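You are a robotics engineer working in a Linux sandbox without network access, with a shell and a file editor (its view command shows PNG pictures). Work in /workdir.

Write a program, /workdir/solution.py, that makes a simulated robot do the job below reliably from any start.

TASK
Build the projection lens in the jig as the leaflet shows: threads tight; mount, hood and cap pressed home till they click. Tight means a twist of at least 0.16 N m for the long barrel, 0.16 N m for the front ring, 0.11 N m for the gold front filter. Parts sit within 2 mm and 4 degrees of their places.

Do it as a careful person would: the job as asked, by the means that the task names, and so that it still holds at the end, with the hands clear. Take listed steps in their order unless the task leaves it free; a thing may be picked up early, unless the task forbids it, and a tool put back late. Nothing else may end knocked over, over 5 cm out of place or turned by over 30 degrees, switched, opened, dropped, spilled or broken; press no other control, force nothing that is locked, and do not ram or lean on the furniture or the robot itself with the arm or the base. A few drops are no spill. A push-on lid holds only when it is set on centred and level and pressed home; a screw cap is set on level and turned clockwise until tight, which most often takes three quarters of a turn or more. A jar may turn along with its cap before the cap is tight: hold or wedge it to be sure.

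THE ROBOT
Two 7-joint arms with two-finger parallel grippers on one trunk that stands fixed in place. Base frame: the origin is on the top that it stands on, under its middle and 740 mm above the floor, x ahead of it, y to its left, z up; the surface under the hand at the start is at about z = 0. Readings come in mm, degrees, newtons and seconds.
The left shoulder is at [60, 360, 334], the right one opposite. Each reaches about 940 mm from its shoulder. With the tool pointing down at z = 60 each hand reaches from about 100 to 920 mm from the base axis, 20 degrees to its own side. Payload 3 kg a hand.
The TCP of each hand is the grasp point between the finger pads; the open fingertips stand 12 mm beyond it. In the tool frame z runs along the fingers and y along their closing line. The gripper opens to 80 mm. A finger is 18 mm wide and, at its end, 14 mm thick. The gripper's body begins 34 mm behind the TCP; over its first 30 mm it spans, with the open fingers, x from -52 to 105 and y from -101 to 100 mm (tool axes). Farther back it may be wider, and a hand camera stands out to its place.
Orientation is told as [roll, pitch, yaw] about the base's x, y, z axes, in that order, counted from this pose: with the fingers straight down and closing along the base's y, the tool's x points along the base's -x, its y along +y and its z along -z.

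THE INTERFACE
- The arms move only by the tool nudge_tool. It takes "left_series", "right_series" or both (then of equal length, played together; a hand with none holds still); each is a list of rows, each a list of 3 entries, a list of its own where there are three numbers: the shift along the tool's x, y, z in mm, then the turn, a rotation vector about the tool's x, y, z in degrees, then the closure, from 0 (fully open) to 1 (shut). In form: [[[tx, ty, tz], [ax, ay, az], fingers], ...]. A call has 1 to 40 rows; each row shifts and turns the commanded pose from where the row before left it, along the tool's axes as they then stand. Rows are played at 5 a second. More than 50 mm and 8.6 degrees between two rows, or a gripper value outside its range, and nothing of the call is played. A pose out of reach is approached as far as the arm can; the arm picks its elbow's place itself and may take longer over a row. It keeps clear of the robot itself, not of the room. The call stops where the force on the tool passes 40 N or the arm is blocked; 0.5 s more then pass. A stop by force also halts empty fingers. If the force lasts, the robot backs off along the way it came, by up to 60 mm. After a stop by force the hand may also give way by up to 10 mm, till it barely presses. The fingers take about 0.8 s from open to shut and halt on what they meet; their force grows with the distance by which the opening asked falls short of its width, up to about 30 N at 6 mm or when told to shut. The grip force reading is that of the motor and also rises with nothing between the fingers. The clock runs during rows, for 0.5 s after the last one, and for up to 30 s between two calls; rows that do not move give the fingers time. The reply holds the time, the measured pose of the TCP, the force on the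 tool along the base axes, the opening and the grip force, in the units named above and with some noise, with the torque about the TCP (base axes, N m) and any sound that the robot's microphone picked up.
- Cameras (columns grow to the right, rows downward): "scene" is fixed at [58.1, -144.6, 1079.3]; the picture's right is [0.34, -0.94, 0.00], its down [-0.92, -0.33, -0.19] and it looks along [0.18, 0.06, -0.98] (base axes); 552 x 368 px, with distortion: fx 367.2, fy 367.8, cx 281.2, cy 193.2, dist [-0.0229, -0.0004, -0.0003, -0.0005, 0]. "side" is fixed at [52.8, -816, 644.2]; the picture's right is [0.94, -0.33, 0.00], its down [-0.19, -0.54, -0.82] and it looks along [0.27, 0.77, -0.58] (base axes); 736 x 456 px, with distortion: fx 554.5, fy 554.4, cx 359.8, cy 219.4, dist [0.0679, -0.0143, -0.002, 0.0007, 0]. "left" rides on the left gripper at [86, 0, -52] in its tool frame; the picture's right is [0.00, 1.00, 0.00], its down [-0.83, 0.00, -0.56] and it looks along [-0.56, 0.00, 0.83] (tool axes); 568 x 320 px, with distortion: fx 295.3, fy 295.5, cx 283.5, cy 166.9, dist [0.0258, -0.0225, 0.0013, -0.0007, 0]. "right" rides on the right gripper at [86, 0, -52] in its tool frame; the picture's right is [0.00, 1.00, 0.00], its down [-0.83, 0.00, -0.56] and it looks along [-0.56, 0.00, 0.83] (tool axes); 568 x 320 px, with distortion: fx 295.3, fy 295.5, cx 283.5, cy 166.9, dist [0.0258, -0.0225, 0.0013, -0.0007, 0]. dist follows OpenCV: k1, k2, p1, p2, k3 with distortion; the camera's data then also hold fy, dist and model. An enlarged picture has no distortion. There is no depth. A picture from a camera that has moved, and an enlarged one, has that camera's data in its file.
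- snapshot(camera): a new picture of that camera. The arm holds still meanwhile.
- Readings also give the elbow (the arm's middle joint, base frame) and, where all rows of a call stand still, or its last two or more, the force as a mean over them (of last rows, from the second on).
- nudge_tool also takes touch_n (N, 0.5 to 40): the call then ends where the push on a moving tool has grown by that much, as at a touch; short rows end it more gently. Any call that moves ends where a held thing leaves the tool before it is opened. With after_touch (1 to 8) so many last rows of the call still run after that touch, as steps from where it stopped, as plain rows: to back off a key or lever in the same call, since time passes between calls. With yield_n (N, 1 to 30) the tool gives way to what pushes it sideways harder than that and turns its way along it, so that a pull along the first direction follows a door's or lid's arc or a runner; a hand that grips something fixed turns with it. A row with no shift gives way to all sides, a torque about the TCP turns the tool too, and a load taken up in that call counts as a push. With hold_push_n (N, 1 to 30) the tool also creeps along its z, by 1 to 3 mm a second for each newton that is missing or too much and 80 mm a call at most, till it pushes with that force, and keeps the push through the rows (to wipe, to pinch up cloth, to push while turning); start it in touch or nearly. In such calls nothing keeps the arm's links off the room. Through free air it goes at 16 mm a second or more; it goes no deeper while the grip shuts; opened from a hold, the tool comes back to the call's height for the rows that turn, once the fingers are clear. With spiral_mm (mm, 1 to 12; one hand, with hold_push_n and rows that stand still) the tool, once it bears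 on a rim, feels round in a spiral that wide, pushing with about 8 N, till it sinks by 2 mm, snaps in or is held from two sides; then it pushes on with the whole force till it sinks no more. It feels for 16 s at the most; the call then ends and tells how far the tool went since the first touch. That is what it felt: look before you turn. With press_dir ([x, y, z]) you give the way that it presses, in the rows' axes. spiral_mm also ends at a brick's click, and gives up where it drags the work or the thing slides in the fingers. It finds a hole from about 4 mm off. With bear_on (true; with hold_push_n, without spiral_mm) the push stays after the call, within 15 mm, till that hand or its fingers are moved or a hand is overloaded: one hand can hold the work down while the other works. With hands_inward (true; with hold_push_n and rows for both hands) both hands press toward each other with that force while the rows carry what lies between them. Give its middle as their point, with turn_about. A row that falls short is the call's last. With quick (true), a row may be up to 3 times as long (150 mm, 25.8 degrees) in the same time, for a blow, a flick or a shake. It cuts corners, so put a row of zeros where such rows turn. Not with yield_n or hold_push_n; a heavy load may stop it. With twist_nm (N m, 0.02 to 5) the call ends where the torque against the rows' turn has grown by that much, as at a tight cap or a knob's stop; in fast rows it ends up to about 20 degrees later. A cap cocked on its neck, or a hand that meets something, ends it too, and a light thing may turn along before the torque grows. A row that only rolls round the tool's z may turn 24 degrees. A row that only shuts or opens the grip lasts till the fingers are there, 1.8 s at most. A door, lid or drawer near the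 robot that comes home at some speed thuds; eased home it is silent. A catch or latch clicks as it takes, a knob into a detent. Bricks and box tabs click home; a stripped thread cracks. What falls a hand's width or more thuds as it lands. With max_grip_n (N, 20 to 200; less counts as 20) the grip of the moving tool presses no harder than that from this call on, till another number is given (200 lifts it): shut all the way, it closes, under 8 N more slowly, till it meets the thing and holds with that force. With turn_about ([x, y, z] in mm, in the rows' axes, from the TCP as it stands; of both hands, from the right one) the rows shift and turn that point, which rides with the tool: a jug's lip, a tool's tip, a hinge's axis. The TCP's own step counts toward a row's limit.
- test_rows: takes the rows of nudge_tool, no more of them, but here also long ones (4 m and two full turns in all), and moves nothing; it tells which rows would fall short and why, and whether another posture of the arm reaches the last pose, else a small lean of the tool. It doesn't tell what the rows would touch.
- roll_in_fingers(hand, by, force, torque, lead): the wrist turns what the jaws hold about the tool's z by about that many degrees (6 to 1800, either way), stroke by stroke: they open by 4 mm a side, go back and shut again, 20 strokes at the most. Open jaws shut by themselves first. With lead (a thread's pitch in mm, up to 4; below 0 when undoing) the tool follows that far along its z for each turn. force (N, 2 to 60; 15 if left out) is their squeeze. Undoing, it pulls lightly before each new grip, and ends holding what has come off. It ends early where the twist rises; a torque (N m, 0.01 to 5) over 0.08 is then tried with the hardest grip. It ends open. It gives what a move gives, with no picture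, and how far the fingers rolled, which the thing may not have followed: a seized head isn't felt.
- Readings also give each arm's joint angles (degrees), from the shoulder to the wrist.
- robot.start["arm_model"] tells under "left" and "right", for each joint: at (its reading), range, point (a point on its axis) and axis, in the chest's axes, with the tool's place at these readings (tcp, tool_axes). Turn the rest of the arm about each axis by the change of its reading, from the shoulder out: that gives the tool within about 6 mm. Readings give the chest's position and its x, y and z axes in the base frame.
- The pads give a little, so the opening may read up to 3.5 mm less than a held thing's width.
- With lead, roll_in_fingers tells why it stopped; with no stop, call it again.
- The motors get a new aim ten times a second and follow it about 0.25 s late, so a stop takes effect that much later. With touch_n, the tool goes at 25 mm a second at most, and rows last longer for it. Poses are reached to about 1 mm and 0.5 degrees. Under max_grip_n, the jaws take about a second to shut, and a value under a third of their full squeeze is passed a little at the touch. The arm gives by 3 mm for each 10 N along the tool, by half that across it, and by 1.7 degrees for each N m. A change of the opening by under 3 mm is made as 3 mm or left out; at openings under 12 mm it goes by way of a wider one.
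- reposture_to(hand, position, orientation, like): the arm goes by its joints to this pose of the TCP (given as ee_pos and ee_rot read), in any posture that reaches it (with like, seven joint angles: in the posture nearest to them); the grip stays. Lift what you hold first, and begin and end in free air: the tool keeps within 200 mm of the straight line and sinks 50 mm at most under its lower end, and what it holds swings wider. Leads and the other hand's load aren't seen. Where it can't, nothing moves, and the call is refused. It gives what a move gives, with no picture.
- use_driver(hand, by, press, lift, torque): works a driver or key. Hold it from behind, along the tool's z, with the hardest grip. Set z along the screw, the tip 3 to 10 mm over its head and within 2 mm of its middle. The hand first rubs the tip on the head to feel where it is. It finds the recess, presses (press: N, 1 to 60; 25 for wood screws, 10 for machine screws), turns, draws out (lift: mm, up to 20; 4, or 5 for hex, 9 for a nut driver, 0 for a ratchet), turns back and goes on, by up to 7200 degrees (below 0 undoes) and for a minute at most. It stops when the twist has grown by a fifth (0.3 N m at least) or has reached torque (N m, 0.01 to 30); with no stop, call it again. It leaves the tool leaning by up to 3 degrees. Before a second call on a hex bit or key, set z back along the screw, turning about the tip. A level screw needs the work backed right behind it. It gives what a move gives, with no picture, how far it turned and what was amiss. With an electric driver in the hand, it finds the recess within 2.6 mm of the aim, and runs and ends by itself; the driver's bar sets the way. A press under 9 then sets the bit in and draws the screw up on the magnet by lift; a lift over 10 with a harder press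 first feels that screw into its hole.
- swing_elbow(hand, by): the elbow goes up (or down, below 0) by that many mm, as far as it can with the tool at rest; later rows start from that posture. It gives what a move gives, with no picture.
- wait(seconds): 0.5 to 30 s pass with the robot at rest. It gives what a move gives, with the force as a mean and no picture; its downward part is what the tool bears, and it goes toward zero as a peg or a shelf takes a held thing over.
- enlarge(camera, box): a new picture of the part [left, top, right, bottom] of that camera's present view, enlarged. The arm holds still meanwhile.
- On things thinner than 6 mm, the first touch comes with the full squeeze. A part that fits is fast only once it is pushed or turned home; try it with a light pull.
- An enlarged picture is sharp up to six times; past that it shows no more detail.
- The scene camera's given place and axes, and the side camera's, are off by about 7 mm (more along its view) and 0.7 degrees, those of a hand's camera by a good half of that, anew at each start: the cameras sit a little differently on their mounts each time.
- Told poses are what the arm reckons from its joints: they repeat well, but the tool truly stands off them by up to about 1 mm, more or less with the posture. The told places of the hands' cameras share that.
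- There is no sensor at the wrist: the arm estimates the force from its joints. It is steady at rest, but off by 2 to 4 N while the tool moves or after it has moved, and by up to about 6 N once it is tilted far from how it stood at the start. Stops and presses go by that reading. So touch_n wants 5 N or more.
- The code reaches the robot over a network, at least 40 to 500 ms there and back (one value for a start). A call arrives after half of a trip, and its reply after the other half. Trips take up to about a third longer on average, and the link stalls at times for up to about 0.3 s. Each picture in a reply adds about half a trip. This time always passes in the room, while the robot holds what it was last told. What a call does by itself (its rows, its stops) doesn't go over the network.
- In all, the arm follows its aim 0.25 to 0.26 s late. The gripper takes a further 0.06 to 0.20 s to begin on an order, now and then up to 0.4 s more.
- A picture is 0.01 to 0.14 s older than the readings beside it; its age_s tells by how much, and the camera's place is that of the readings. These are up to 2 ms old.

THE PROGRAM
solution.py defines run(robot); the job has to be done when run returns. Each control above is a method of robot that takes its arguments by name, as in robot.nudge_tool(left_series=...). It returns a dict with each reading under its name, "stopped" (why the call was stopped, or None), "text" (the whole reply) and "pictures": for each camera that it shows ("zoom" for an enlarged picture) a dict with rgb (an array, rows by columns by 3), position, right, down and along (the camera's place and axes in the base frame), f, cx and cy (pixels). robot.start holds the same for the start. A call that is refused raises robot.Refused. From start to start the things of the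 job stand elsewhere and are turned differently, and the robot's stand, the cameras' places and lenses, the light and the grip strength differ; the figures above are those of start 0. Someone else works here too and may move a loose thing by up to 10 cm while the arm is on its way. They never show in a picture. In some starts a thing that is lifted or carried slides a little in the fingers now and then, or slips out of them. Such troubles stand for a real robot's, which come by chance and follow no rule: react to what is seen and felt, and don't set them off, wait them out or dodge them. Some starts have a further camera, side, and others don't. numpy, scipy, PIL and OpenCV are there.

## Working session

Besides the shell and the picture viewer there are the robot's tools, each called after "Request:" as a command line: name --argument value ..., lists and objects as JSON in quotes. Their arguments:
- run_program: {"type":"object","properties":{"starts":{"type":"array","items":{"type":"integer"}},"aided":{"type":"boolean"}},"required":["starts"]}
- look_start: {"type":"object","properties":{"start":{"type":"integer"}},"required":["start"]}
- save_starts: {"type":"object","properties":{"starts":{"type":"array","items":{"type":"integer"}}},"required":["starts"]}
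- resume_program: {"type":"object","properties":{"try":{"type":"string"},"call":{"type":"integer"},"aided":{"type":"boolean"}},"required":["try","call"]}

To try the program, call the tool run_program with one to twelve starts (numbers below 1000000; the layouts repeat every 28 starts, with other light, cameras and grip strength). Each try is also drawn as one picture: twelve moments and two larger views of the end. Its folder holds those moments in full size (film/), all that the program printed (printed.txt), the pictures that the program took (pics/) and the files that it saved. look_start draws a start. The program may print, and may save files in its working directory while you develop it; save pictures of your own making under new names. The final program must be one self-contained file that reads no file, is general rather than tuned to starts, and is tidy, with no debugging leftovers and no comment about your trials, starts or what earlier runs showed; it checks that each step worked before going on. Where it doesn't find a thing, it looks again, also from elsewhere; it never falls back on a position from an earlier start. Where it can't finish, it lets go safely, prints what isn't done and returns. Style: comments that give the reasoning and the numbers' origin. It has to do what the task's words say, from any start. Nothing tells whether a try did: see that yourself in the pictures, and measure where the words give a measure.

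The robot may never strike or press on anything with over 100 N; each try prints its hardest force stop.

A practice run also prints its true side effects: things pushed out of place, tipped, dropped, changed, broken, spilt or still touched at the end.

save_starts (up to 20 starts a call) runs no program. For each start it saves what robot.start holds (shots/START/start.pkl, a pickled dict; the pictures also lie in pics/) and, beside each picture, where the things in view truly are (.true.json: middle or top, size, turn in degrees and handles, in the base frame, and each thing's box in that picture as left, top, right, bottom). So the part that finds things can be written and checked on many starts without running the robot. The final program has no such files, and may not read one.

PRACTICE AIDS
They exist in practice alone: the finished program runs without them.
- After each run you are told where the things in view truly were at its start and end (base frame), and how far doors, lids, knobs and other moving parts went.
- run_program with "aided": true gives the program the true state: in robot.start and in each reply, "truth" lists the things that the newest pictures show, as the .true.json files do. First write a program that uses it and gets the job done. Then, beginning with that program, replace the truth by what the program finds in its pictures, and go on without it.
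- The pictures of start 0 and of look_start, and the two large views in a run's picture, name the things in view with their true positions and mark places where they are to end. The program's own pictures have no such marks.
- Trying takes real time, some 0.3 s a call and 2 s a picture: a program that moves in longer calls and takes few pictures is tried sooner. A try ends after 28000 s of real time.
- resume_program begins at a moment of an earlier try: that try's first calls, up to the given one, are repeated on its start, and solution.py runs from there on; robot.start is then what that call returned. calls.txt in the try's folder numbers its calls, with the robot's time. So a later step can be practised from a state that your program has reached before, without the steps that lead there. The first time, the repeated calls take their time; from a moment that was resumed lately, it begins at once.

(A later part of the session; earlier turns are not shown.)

View /workdir/pics/scenes0.png

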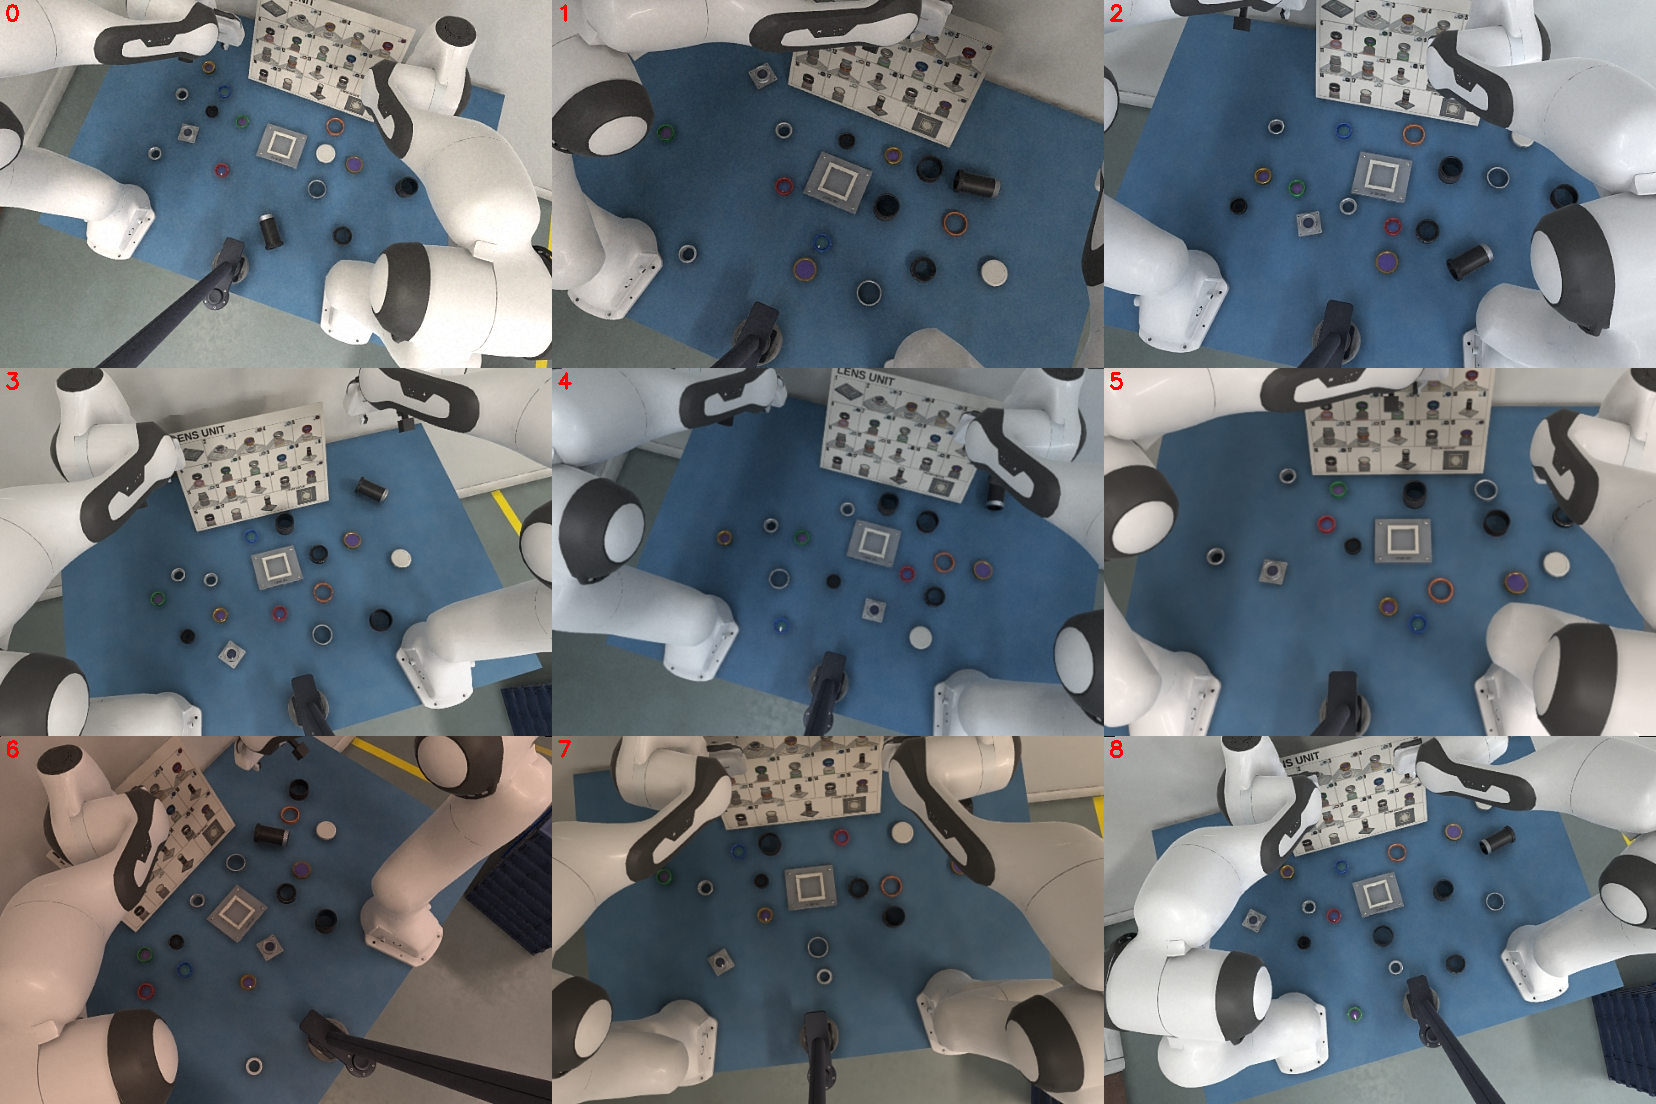

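View /workdir/pics/scenes1.png

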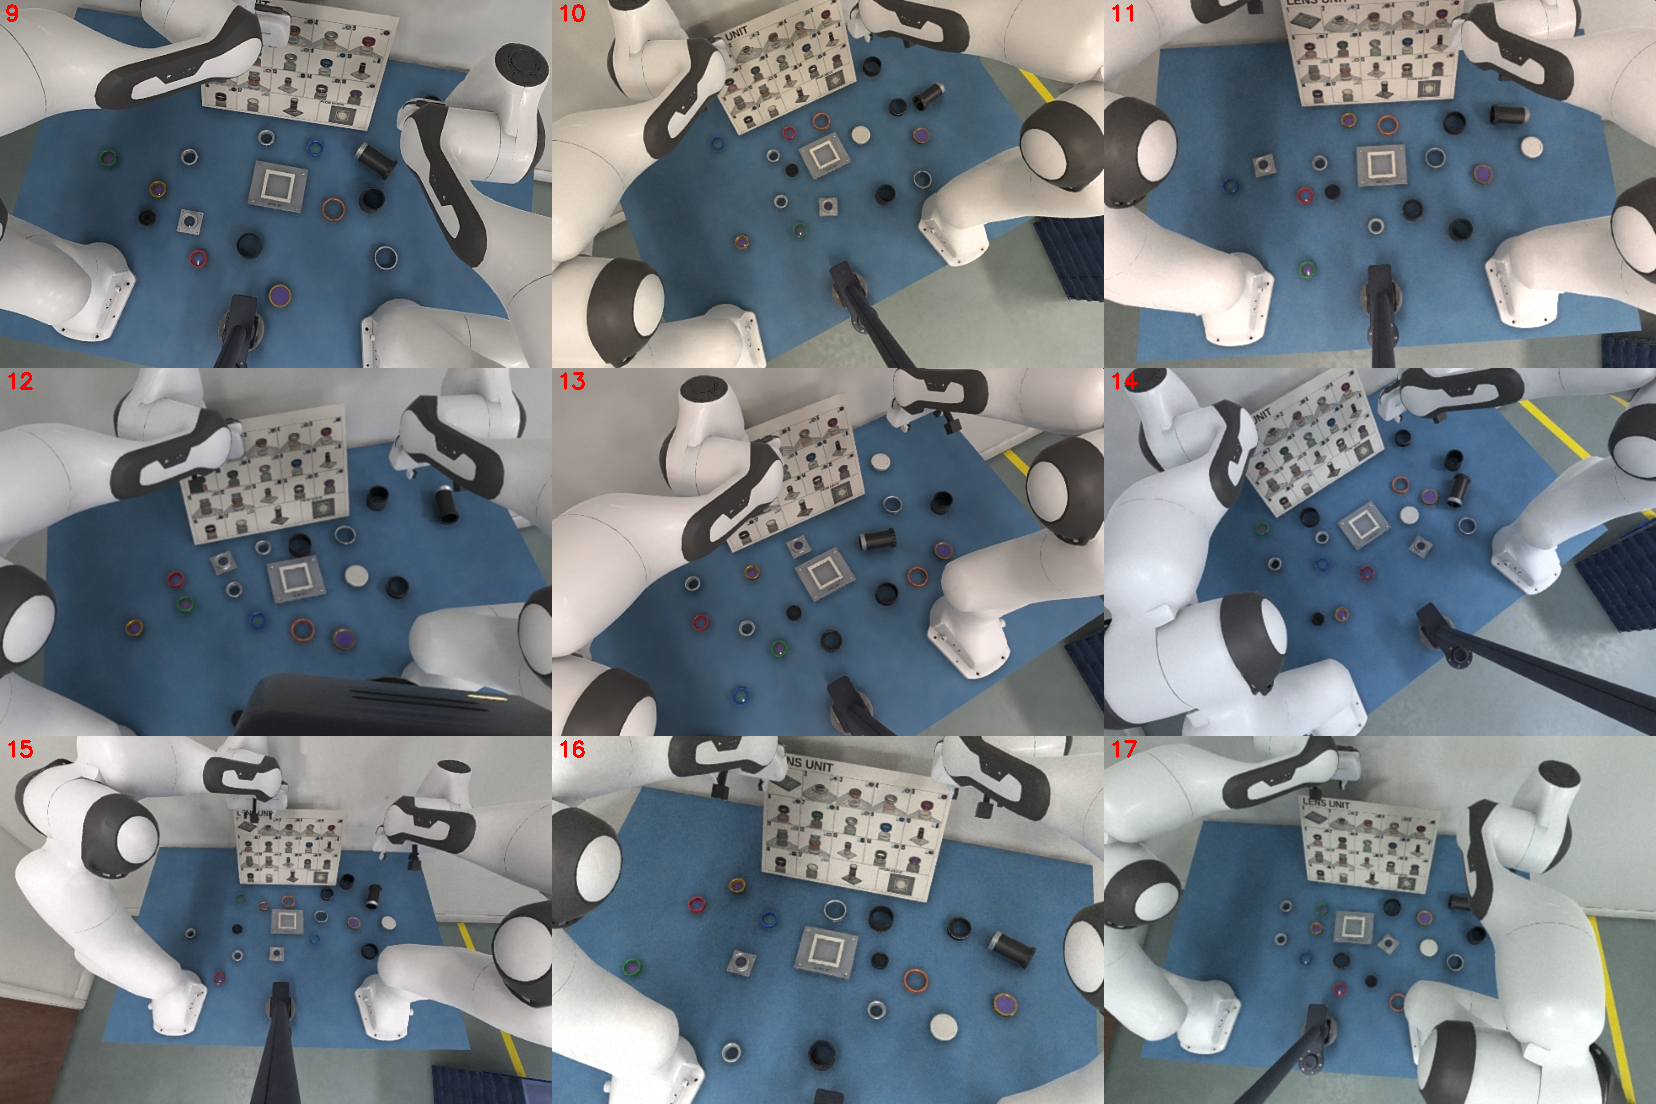

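View /workdir/pics/scenes2.png

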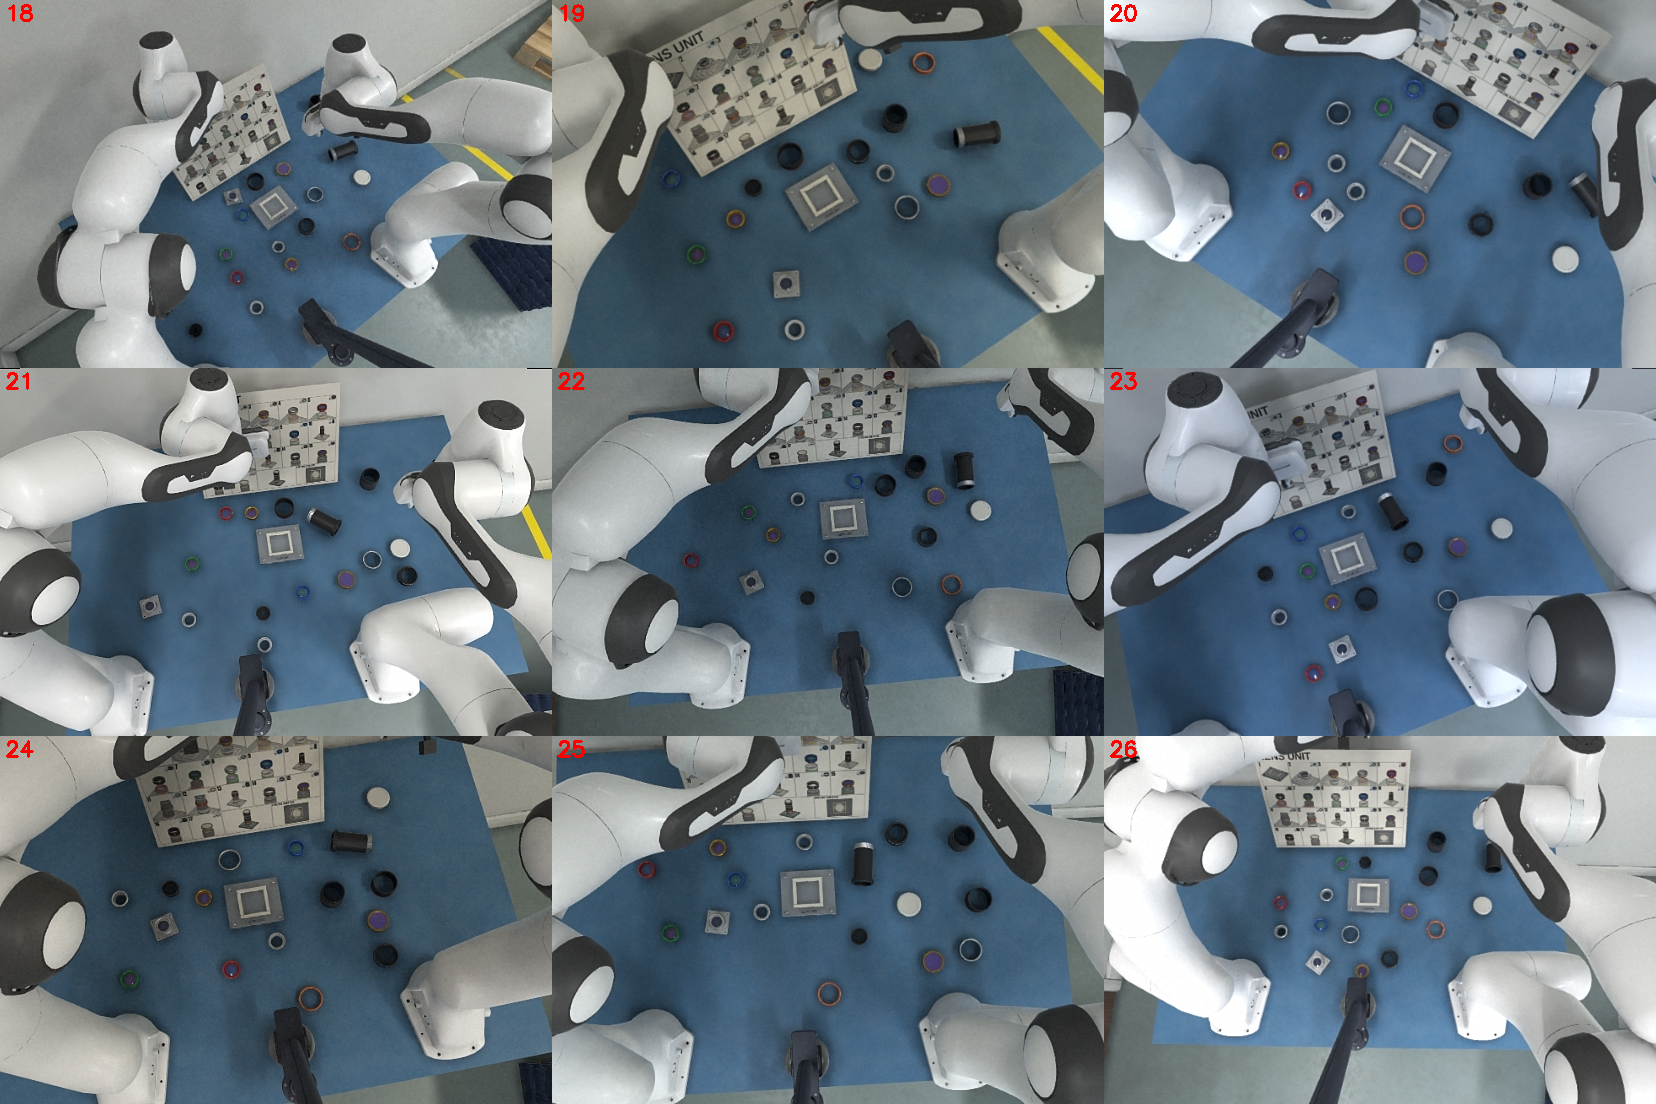

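```bash
cd /workdir; mkdir -p dev; cat > dev/base0.py <<'E'
import numpy as np, cv2, math, json
from scipy.spatial.transform import Rotation as Rot
R0=np.diag([-1.,1,-1])
def rpy(r): return Rot.from_euler('xyz',r,degrees=True).as_matrix()@R0
class B:
    def __init__(s,robot):
        s.r=robot; s.last=robot.start; s.cl={'left':0.,'right':0.}
    def pose(s,h): return np.array(s.last[h+'_ee_pos'],float), rpy(s.last[h+'_ee_rot'])
    def rows(s,h,p,R,step=45,ast=8,cl=None,n=None):
        p0,Ra=s.pose(h); p=np.array(p,float)
        rv=Rot.from_matrix(Ra.T@R).as_rotvec()
        n=n or max(1,math.ceil(np.linalg.norm(p-p0)/step),math.ceil(np.degrees(np.linalg.norm(rv))/ast))
        out=[]
        if cl is not None: s.cl[h]=cl
        for i in range(n):
            Ri=Ra@Rot.from_rotvec(rv*i/n).as_matrix()
            out.append([(Ri.T@(p-p0)/n).tolist(),np.degrees(rv/n).tolist(),s.cl[h]])
        return out
    def go(s,h,p,R,step=45,cl=None,**k):
        rows=s.rows(h,p,R,step,cl=cl)
        for i in range(0,len(rows),40):
            s.last=s.r.nudge_tool(**{h+'_series':rows[i:i+40]},**k)
            if s.last['stopped']: break
        print(h,'go',np.round(p,1),'->',s.last[h+'_ee_pos'],s.last[h+'_ee_rot'],s.last['stopped'],s.last[h+'_ft_force'])
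        return s.last
E
cat dev/base0.py > solution.py; cat >> solution.py <<'E'
def run(robot):
    b=B(robot)
    b.go('left',[400,450,330],rpy([0,0,0]))
    print(b.last['text']); print(b.last.keys()); print(b.last.get('pictures',{}).keys())
    b.go('right',[400,-450,330],rpy([0,0,0]))
    r=robot.snapshot(camera='scene'); print(r['text'])
    r=robot.enlarge(camera='scene',box=[240,0,430,125]); print(r['text']); print({k:(v.shape if k=='rgb' else v) for k,v in r['pictures']['zoom'].items()})
    b.go('right',[520,-40,330],rpy([0,-15,0]))
    r=robot.snapshot(camera='right')
    for y in (0,1):
        for x in (0,1,2):
            r=robot.enlarge(camera='right',box=[60+x*150,y*130,60+x*150+170,y*130+150])
    print(r['text']); print({k:(v.shape if k=='rgb' else v) for k,v in r['pictures']['zoom'].items()})
E
```

```text
(no output)
```

Request:
run_program --starts '[0]' --aided true

```text
start 0: the program ran to its end; ended at 8 s after 12 calls; force stops 0; side effects: none; picture: runs/003_start0/film.png
truly, at the start (base frame, mm): gold lens cell middle [562.0, 285.0, 8.0], turned -54.0 degrees; spacer ring middle [241.0, 339.0, 7.0], turned -113.0 degrees; red lens cell middle [257.0, 126.0, 8.0], turned 122.0 degrees; aperture stop middle [426.0, 222.0, 7.0], turned 176.0 degrees; green lens cell middle [423.0, 120.0, 8.0], turned 1.0 degrees; spacer ring middle [449.0, 333.0, 7.0], turned -62.0 degrees; blue lens cell middle [501.0, 208.0, 8.0], turned -94.0 degrees; aperture ring middle [294.0, -163.0, 8.0], turned 2.0 degrees; orange trim ring middle [501.0, -157.0, 6.0], turned 3.0 degrees; ribbed focus ring middle [381.0, -413.0, 22.0], turned 17.0 degrees; square lens mount middle [336.0, 267.0, 10.0], turned 5.0 degrees; long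 barrel middle [129.0, -74.0, 25.0], turned 36.0 degrees; front ring middle [185.0, -275.0, 10.0], turned 172.0 degrees; gold front filter middle [402.0, -247.0, 7.0], turned -144.0 degrees; lens hood middle [617.0, -376.0, 14.0], turned 122.0 degrees; white lens cap middle [407.0, -155.0, 8.0], turned -84.0 degrees
truly, at the end (base frame, mm): gold lens cell middle [562.0, 285.0, 8.0], turned -54.0 degrees; spacer ring middle [241.0, 339.0, 7.0], turned -113.0 degrees; red lens cell middle [257.0, 126.0, 8.0], turned 122.0 degrees; aperture stop middle [426.0, 222.0, 7.0], turned 176.0 degrees; green lens cell middle [423.0, 120.0, 8.0], turned 1.0 degrees; spacer ring middle [449.0, 333.0, 7.0], turned -62.0 degrees; blue lens cell middle [501.0, 208.0, 8.0], turned -94.0 degrees; aperture ring middle [294.0, -163.0, 8.0], turned 2.0 degrees; orange trim ring middle [501.0, -157.0, 6.0], turned 3.0 degrees; ribbed focus ring middle [381.0, -413.0, 22.0], turned 17.0 degrees; square lens mount middle [336.0, 267.0, 10.0], turned 5.0 degrees; long barrel middle [129.0, -74.0, 25.0], turned 36.0 degrees; front ring middle [185.0, -275.0, 10.0], turned 172.0 degrees; gold front filter middle [402.0, -247.0, 7.0], turned -144.0 degrees; lens hood middle [617.0, -376.0, 14.0], turned 122.0 degrees; white lens cap middle [407.0, -155.0, 8.0], turned -84.0 degrees
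left go [400 450 330] -> [399.1, 450.4, 329.7] [-0.2, -0.1, -0.1] None [0.9, -1.1, 2.0]
time_s: 1.8
left_ee_pos: [399.1, 450.4, 329.7]
left_ee_rot: [-0.2, -0.1, -0.1]
left_ft_force: [0.9, -1.1, 2.0]
left_torque: [0.04, 0.18, -0.15]
left_grip_width: 79.9
left_grasp_force: 0.1
left_joint angles: [-9.6, -35.7, -5.1, 152.8, -3.1, 62.8, -12.4]
left_elbow: [-56.9, 348.1, 638.9]
right_ee_pos: [505.9, -292.0, 256.8]
right_ee_rot: [0.0, 0.0, 0.1]
right_ft_force: [0.3, 0.7, 0.2]
right_torque: [-0.1, 0.01, 0.02]
right_grip_width: 79.9
right_grasp_force: 0.0
right_joint angles: [4.1, -10.7, 4.6, 142.7, 1.2, 48.0, 7.6]
right_elbow: [82.1, -352.1, 660.1]
left joints allow a turn about the tool's z of: [250.0, -190.0]
chest position: [0.1, 0.2, 333.9]
chest axes: [[1.0, 0.0001, 0.0], [-0.0001, 1.0, 0.0], [0.0, 0.0, 1.0]]
dict_keys(['stopped', 'text', 'time_s', 'left_ee_pos', 'left_ee_rot', 'left_ft_force', 'left_torque', 'left_grip_width', 'left_grasp_force', 'left_joint angles', 'left_elbow', 'right_ee_pos', 'right_ee_rot', 'right_ft_force', 'right_torque', 'right_grip_width', 'right_grasp_force', 'right_joint angles', 'right_elbow', "left joints allow a turn about the tool's z of", 'chest position', 'chest axes', 'truth', 'pictures'])
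dict_keys([])
right go [ 400 -450  330] -> [399.7, -450.3, 329.2] [0.2, -0.2, 0.2] None [0.9, -0.6, -1.5]
taken
2.88 times; it has an f, cx and cy of its own
{'position': array([  58.1, -144.6, 1079.3]), 'right': array([ 0.3369, -0.9415,  0.    ]), 'down': array([-0.9239, -0.3306, -0.1924]), 'along': array([ 0.1811,  0.0648, -0.9813]), 'f': 1056.7, 'cx': 119.0, 'cy': 564.5, 'age_s': 0.03, 'rgb': (372, 552, 3)}
right go [520 -40 330] -> [522.2, -41.4, 328.7] [-0.1, -14.8, -0.3] None [-0.3, -0.8, -0.6]
2.14 times; it has an f, cx and cy of its own
{'position': array([426.5, -41.1, 357.6]), 'right': array([ 0.0073,  1.    , -0.0014]), 'down': array([ 0.6563, -0.0038,  0.7545]), 'along': array([ 0.7545, -0.0065, -0.6563]), 'f': 630.9, 'cx': -59.6, 'cy': 78.9, 'age_s': 0.045, 'rgb': (319, 568, 3)}
```

```bash
cd /workdir; ls -R runs/003_start0 | head -60; cat runs/003_start0/calls.txt
```

```text
runs/003_start0:
calls.txt
film
film.png
pics
printed.txt
solution.py

runs/003_start0/film:
00_0s.png
01_0s.png
02_0s.png
03_4s.png
04_4s.png
05_4s.png
06_4s.png
07_4s.png
08_4s.png
09_8s.png
10_8s.png
11_8s.png

runs/003_start0/pics:
000_left.json
000_left.png
000_right.json
000_right.png
000_scene.json
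000_scene.png
000_side.json
000_side.png
003_scene.json
003_scene.png
004_zoom.json
004_zoom.png
006_right.json
006_right.png
007_zoom.json
007_zoom.png
008_zoom.json
008_zoom.png
009_zoom.json
009_zoom.png
010_zoom.json
010_zoom.png
011_zoom.json
011_zoom.png
012_zoom.json
012_zoom.png
1 1.8 s nudge_tool
2 3.4 s nudge_tool
3 3.5 s snapshot
4 3.7 s enlarge
5 7.1 s nudge_tool
6 7.2 s snapshot
7 7.3 s enlarge
8 7.5 s enlarge
9 7.6 s enlarge
10 7.8 s enlarge
11 8.0 s enlarge
12 8.1 s enlarge
```

View /workdir/runs/003_start0/pics/004_zoom.png

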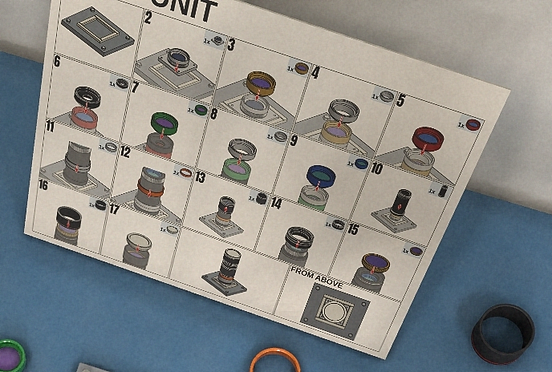

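View /workdir/runs/003_start0/pics/006_right.png

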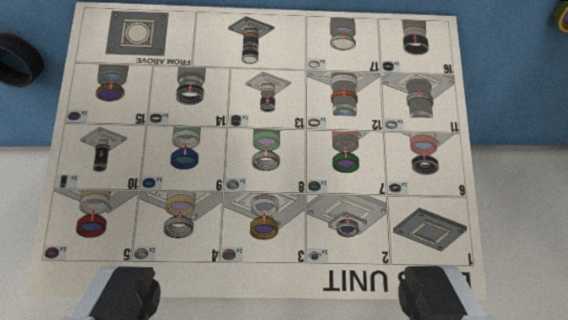

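View /workdir/runs/003_start0/film.png

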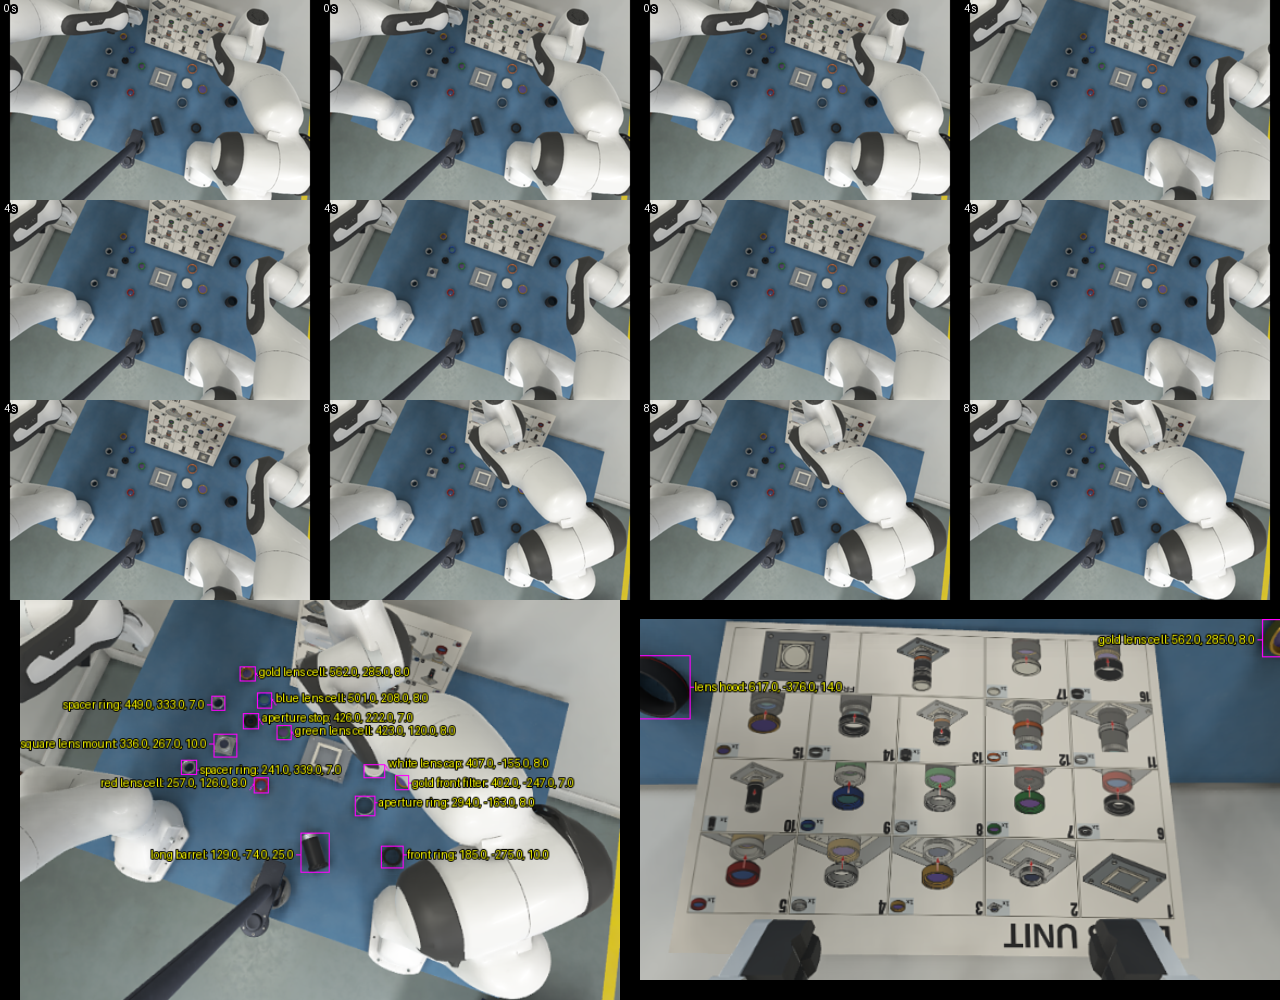

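```bash
cd /workdir; cat dev/base0.py > solution.py; cat >> solution.py <<'E'
def proj(p,P):
    d=np.array(P,float)-p['position']; z=d@p['along']
    return p['cx']+p['f']*(d@p['right'])/z, p['cy']+p['f']*(d@p['down'])/z
def run(robot):
    b=B(robot)
    b.go('left',[400,450,330],rpy([0,0,0]))
    b.go('right',[520,-40,330],rpy([0,-15,0]))
    r=robot.snapshot(camera='right')
    ims=[]
    for (y,xs) in ((228,[432,345,263,180,90]),(162,[425,345,265,183,102]),(96,[418,343,267,189,112]),(38,[415,342,248,140])):
        for x in xs:
            r=robot.enlarge(camera='right',box=[x-62,y-35,x+62,y+35])
            im=r['pictures']['zoom']['rgb'][::-1,::-1,::-1]
            ims.append(cv2.resize(im,(568,320))[:,70:-70])
    ims.append(ims[-1]*0)
    cv2.imwrite('leafA.png',np.vstack([np.hstack(ims[i*4:i*4+4]) for i in range(3)]))
    cv2.imwrite('leafB.png',np.vstack([np.hstack(ims[i*4:i*4+4]) for i in range(3,5)]))
    T=robot.start['truth']
    if isinstance(T,dict): T=T['things']
    print(T)
    things=[(t['name'],t['centre']) for t in T]+[('jig',[395,-15,5])]
    ims=[]
    for h in ('right','left'):
        for n,c in things:
            if (c[1]>0)!=(h=='left'): continue
            x=max(c[0]-20,250)
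            b.go(h,[x,c[1],150 if c[0]<550 else 200],rpy([0,0 if c[0]>200 else 25,0]))
            p=robot.snapshot(camera=h)['pictures'][h]
            u,v=proj(p,c); w=100 if n not in('jig','long barrel') else 170
            r=robot.enlarge(camera=h,box=[int(max(0,u-w)),int(max(0,v-w*.563)),int(min(568,u+w)),int(min(320,v+w*.563))])
            im=cv2.resize(r['pictures']['zoom']['rgb'][::-1,::-1,::-1],(568,320))[:,70:-70].copy()
            cv2.putText(im,n,(5,20),0,.6,(0,255,255),1); ims.append(im)
        b.go(h,[400,450 if h=='left' else -450,330],rpy([0,0,0]))
    while len(ims)%4: ims.append(ims[-1]*0)
    cv2.imwrite('partsA.png',np.vstack([np.hstack(ims[i*4:i*4+4]) for i in range(3)]))
    cv2.imwrite('partsB.png',np.vstack([np.hstack(ims[i*4:i*4+4]) for i in range(3,5)]))
E
```

```text
(no output)
```

Request:
run_program --starts '[0]' --aided true

```text
start 0: the program ran to its end; ended at 54 s after 75 calls; force stops 0; side effects: none; picture: runs/004_start0/film.png
truly, at the start (base frame, mm): gold lens cell middle [562.0, 285.0, 8.0], turned -54.0 degrees; spacer ring middle [241.0, 339.0, 7.0], turned -113.0 degrees; red lens cell middle [257.0, 126.0, 8.0], turned 122.0 degrees; aperture stop middle [426.0, 222.0, 7.0], turned 176.0 degrees; green lens cell middle [423.0, 120.0, 8.0], turned 1.0 degrees; spacer ring middle [449.0, 333.0, 7.0], turned -62.0 degrees; blue lens cell middle [501.0, 208.0, 8.0], turned -94.0 degrees; aperture ring middle [294.0, -163.0, 8.0], turned 2.0 degrees; orange trim ring middle [501.0, -157.0, 6.0], turned 3.0 degrees; ribbed focus ring middle [381.0, -413.0, 22.0], turned 17.0 degrees; square lens mount middle [336.0, 267.0, 10.0], turned 5.0 degrees; long barrel middle [129.0, -74.0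, 25.0], turned 36.0 degrees; front ring middle [185.0, -275.0, 10.0], turned 172.0 degrees; gold front filter middle [402.0, -247.0, 7.0], turned -144.0 degrees; lens hood middle [617.0, -376.0, 14.0], turned 122.0 degrees; white lens cap middle [407.0, -155.0, 8.0], turned -84.0 degrees
truly, at the end (base frame, mm): gold lens cell middle [562.0, 285.0, 8.0], turned -54.0 degrees; spacer ring middle [241.0, 339.0, 7.0], turned -113.0 degrees; red lens cell middle [257.0, 126.0, 8.0], turned 122.0 degrees; aperture stop middle [426.0, 222.0, 7.0], turned 176.0 degrees; green lens cell middle [423.0, 120.0, 8.0], turned 1.0 degrees; spacer ring middle [449.0, 333.0, 7.0], turned -62.0 degrees; blue lens cell middle [501.0, 208.0, 8.0], turned -94.0 degrees; aperture ring middle [294.0, -163.0, 8.0], turned 2.0 degrees; orange trim ring middle [501.0, -157.0, 6.0], turned 3.0 degrees; ribbed focus ring middle [381.0, -413.0, 22.0], turned 17.0 degrees; square lens mount middle [336.0, 267.0, 10.0], turned 5.0 degrees; long barrel middle [129.0, -74.0, 25.0], turned 36.0 degrees; front ring middle [185.0, -275.0, 10.0], turned 172.0 degrees; gold front filter middle [402.0, -247.0, 7.0], turned -144.0 degrees; lens hood middle [617.0, -376.0, 14.0], turned 122.0 degrees; white lens cap middle [407.0, -155.0, 8.0], turned -84.0 degrees
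 [54.0, 54.0, 20.0], 'yaw': 5.0, 'tilt': 0, 'foot_top_z': [0.0, 20.0]}, {'name': 'long barrel', 'centre': [129.0, -74.0, 25.0], 'size': [54.0, 54.0, 95.0], 'yaw': 36.0, 'tilt': 92, 'foot_top_z': [-4.0, 54.0]}, {'name': 'front ring', 'centre': [185.0, -275.0, 10.0], 'size': [55.0, 55.0, 21.0], 'yaw': 172.0, 'tilt': 0, 'foot_top_z': [0.0, 21.0]}, {'name': 'gold front filter', 'centre': [402.0, -247.0, 7.0], 'size': [52.0, 52.0, 14.0], 'yaw': -144.0, 'tilt': 0, 'foot_top_z': [0.0, 14.0]}, {'name': 'lens hood', 'centre': [617.0, -376.0, 14.0], 'size': [59.0, 59.0, 28.0], 'yaw': 122.0, 'tilt': 0, 'foot_top_z': [0.0, 28.0]}, {'name': 'white lens cap', 'centre': [407.0, -155.0, 8.0], 'size': [58.0, 58.0, 15.0], 'yaw': -84.0, 'tilt': 0, 'foot_top_z': [0.0, 15.0]}]
right go [ 274. -163.  150.] -> [275.0, -162.8, 150.0] [0.3, 0.2, 0.1] None [0.5, -0.5, -2.3]
right go [ 481. -157.  150.] -> [480.8, -156.6, 150.1] [-0.2, 0.0, 0.3] None [-1.1, 0.0, -0.8]
right go [ 361. -413.  150.] -> [360.2, -412.3, 149.5] [0.4, -0.1, 0.0] None [-0.3, 0.9, -0.6]
right go [250. -74. 150.] -> [249.8, -74.1, 148.9] [-0.6, 24.9, -0.3] None [-0.2, -1.0, -0.9]
right go [ 250. -275.  150.] -> [250.2, -275.4, 148.8] [0.6, 24.9, 0.1] None [-2.4, -0.8, -1.3]
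right go [ 382. -247.  150.] -> [382.5, -246.6, 149.6] [-0.3, 0.4, 0.2] None [-1.2, -0.8, -0.6]
right go [ 597. -376.  200.] -> [595.9, -375.6, 201.2] [-0.1, 0.0, -0.1] None [-0.8, -0.5, -0.1]
right go [ 387. -155.  150.] -> [387.5, -156.0, 148.7] [-0.1, 0.0, -0.2] None [0.9, 0.6, 0.8]
right go [375 -15 150] -> [374.0, -14.8, 150.2] [0.0, -0.4, 0.2] None [0.9, -0.6, -1.4]
right go [ 400 -450  330] -> [400.9, -450.7, 328.5] [0.3, 0.1, 0.0] None [0.6, 0.4, 0.3]
left go [542. 285. 200.] -> [542.7, 285.8, 200.1] [0.0, 0.0, 0.0] None [0.1, -1.9, 1.9]
left go [250. 339. 150.] -> [322.0, 325.7, 162.7] [0.0, 0.0, 0.0] None [0.6, -0.6, 1.5]
left go [250. 126. 150.] -> [310.7, 294.5, 160.4] [0.2, -0.1, 0.0] None [0.9, 0.5, 1.8]
left go [406. 222. 150.] -> [336.5, 274.7, 157.3] [0.1, 0.1, -0.1] None [-0.3, -0.6, 1.6]
left go [403. 120. 150.] -> [402.8, 119.6, 150.5] [0.0, 0.1, 0.0] None [0.1, -0.3, 1.7]
left go [429. 333. 150.] -> [428.7, 333.0, 149.6] [0.0, 0.0, 0.0] None [0.1, -1.4, 1.3]
left go [481. 208. 150.] -> [481.5, 208.8, 151.1] [-0.2, 0.0, 0.1] None [0.9, -1.3, 1.2]
left go [316. 267. 150.] -> [315.8, 267.3, 149.5] [-0.4, -0.3, 0.1] None [0.7, -0.3, 2.0]
left go [400 450 330] -> [400.6, 448.8, 331.1] [0.4, 0.1, -0.1] None [0.5, -2.0, 2.3]
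```

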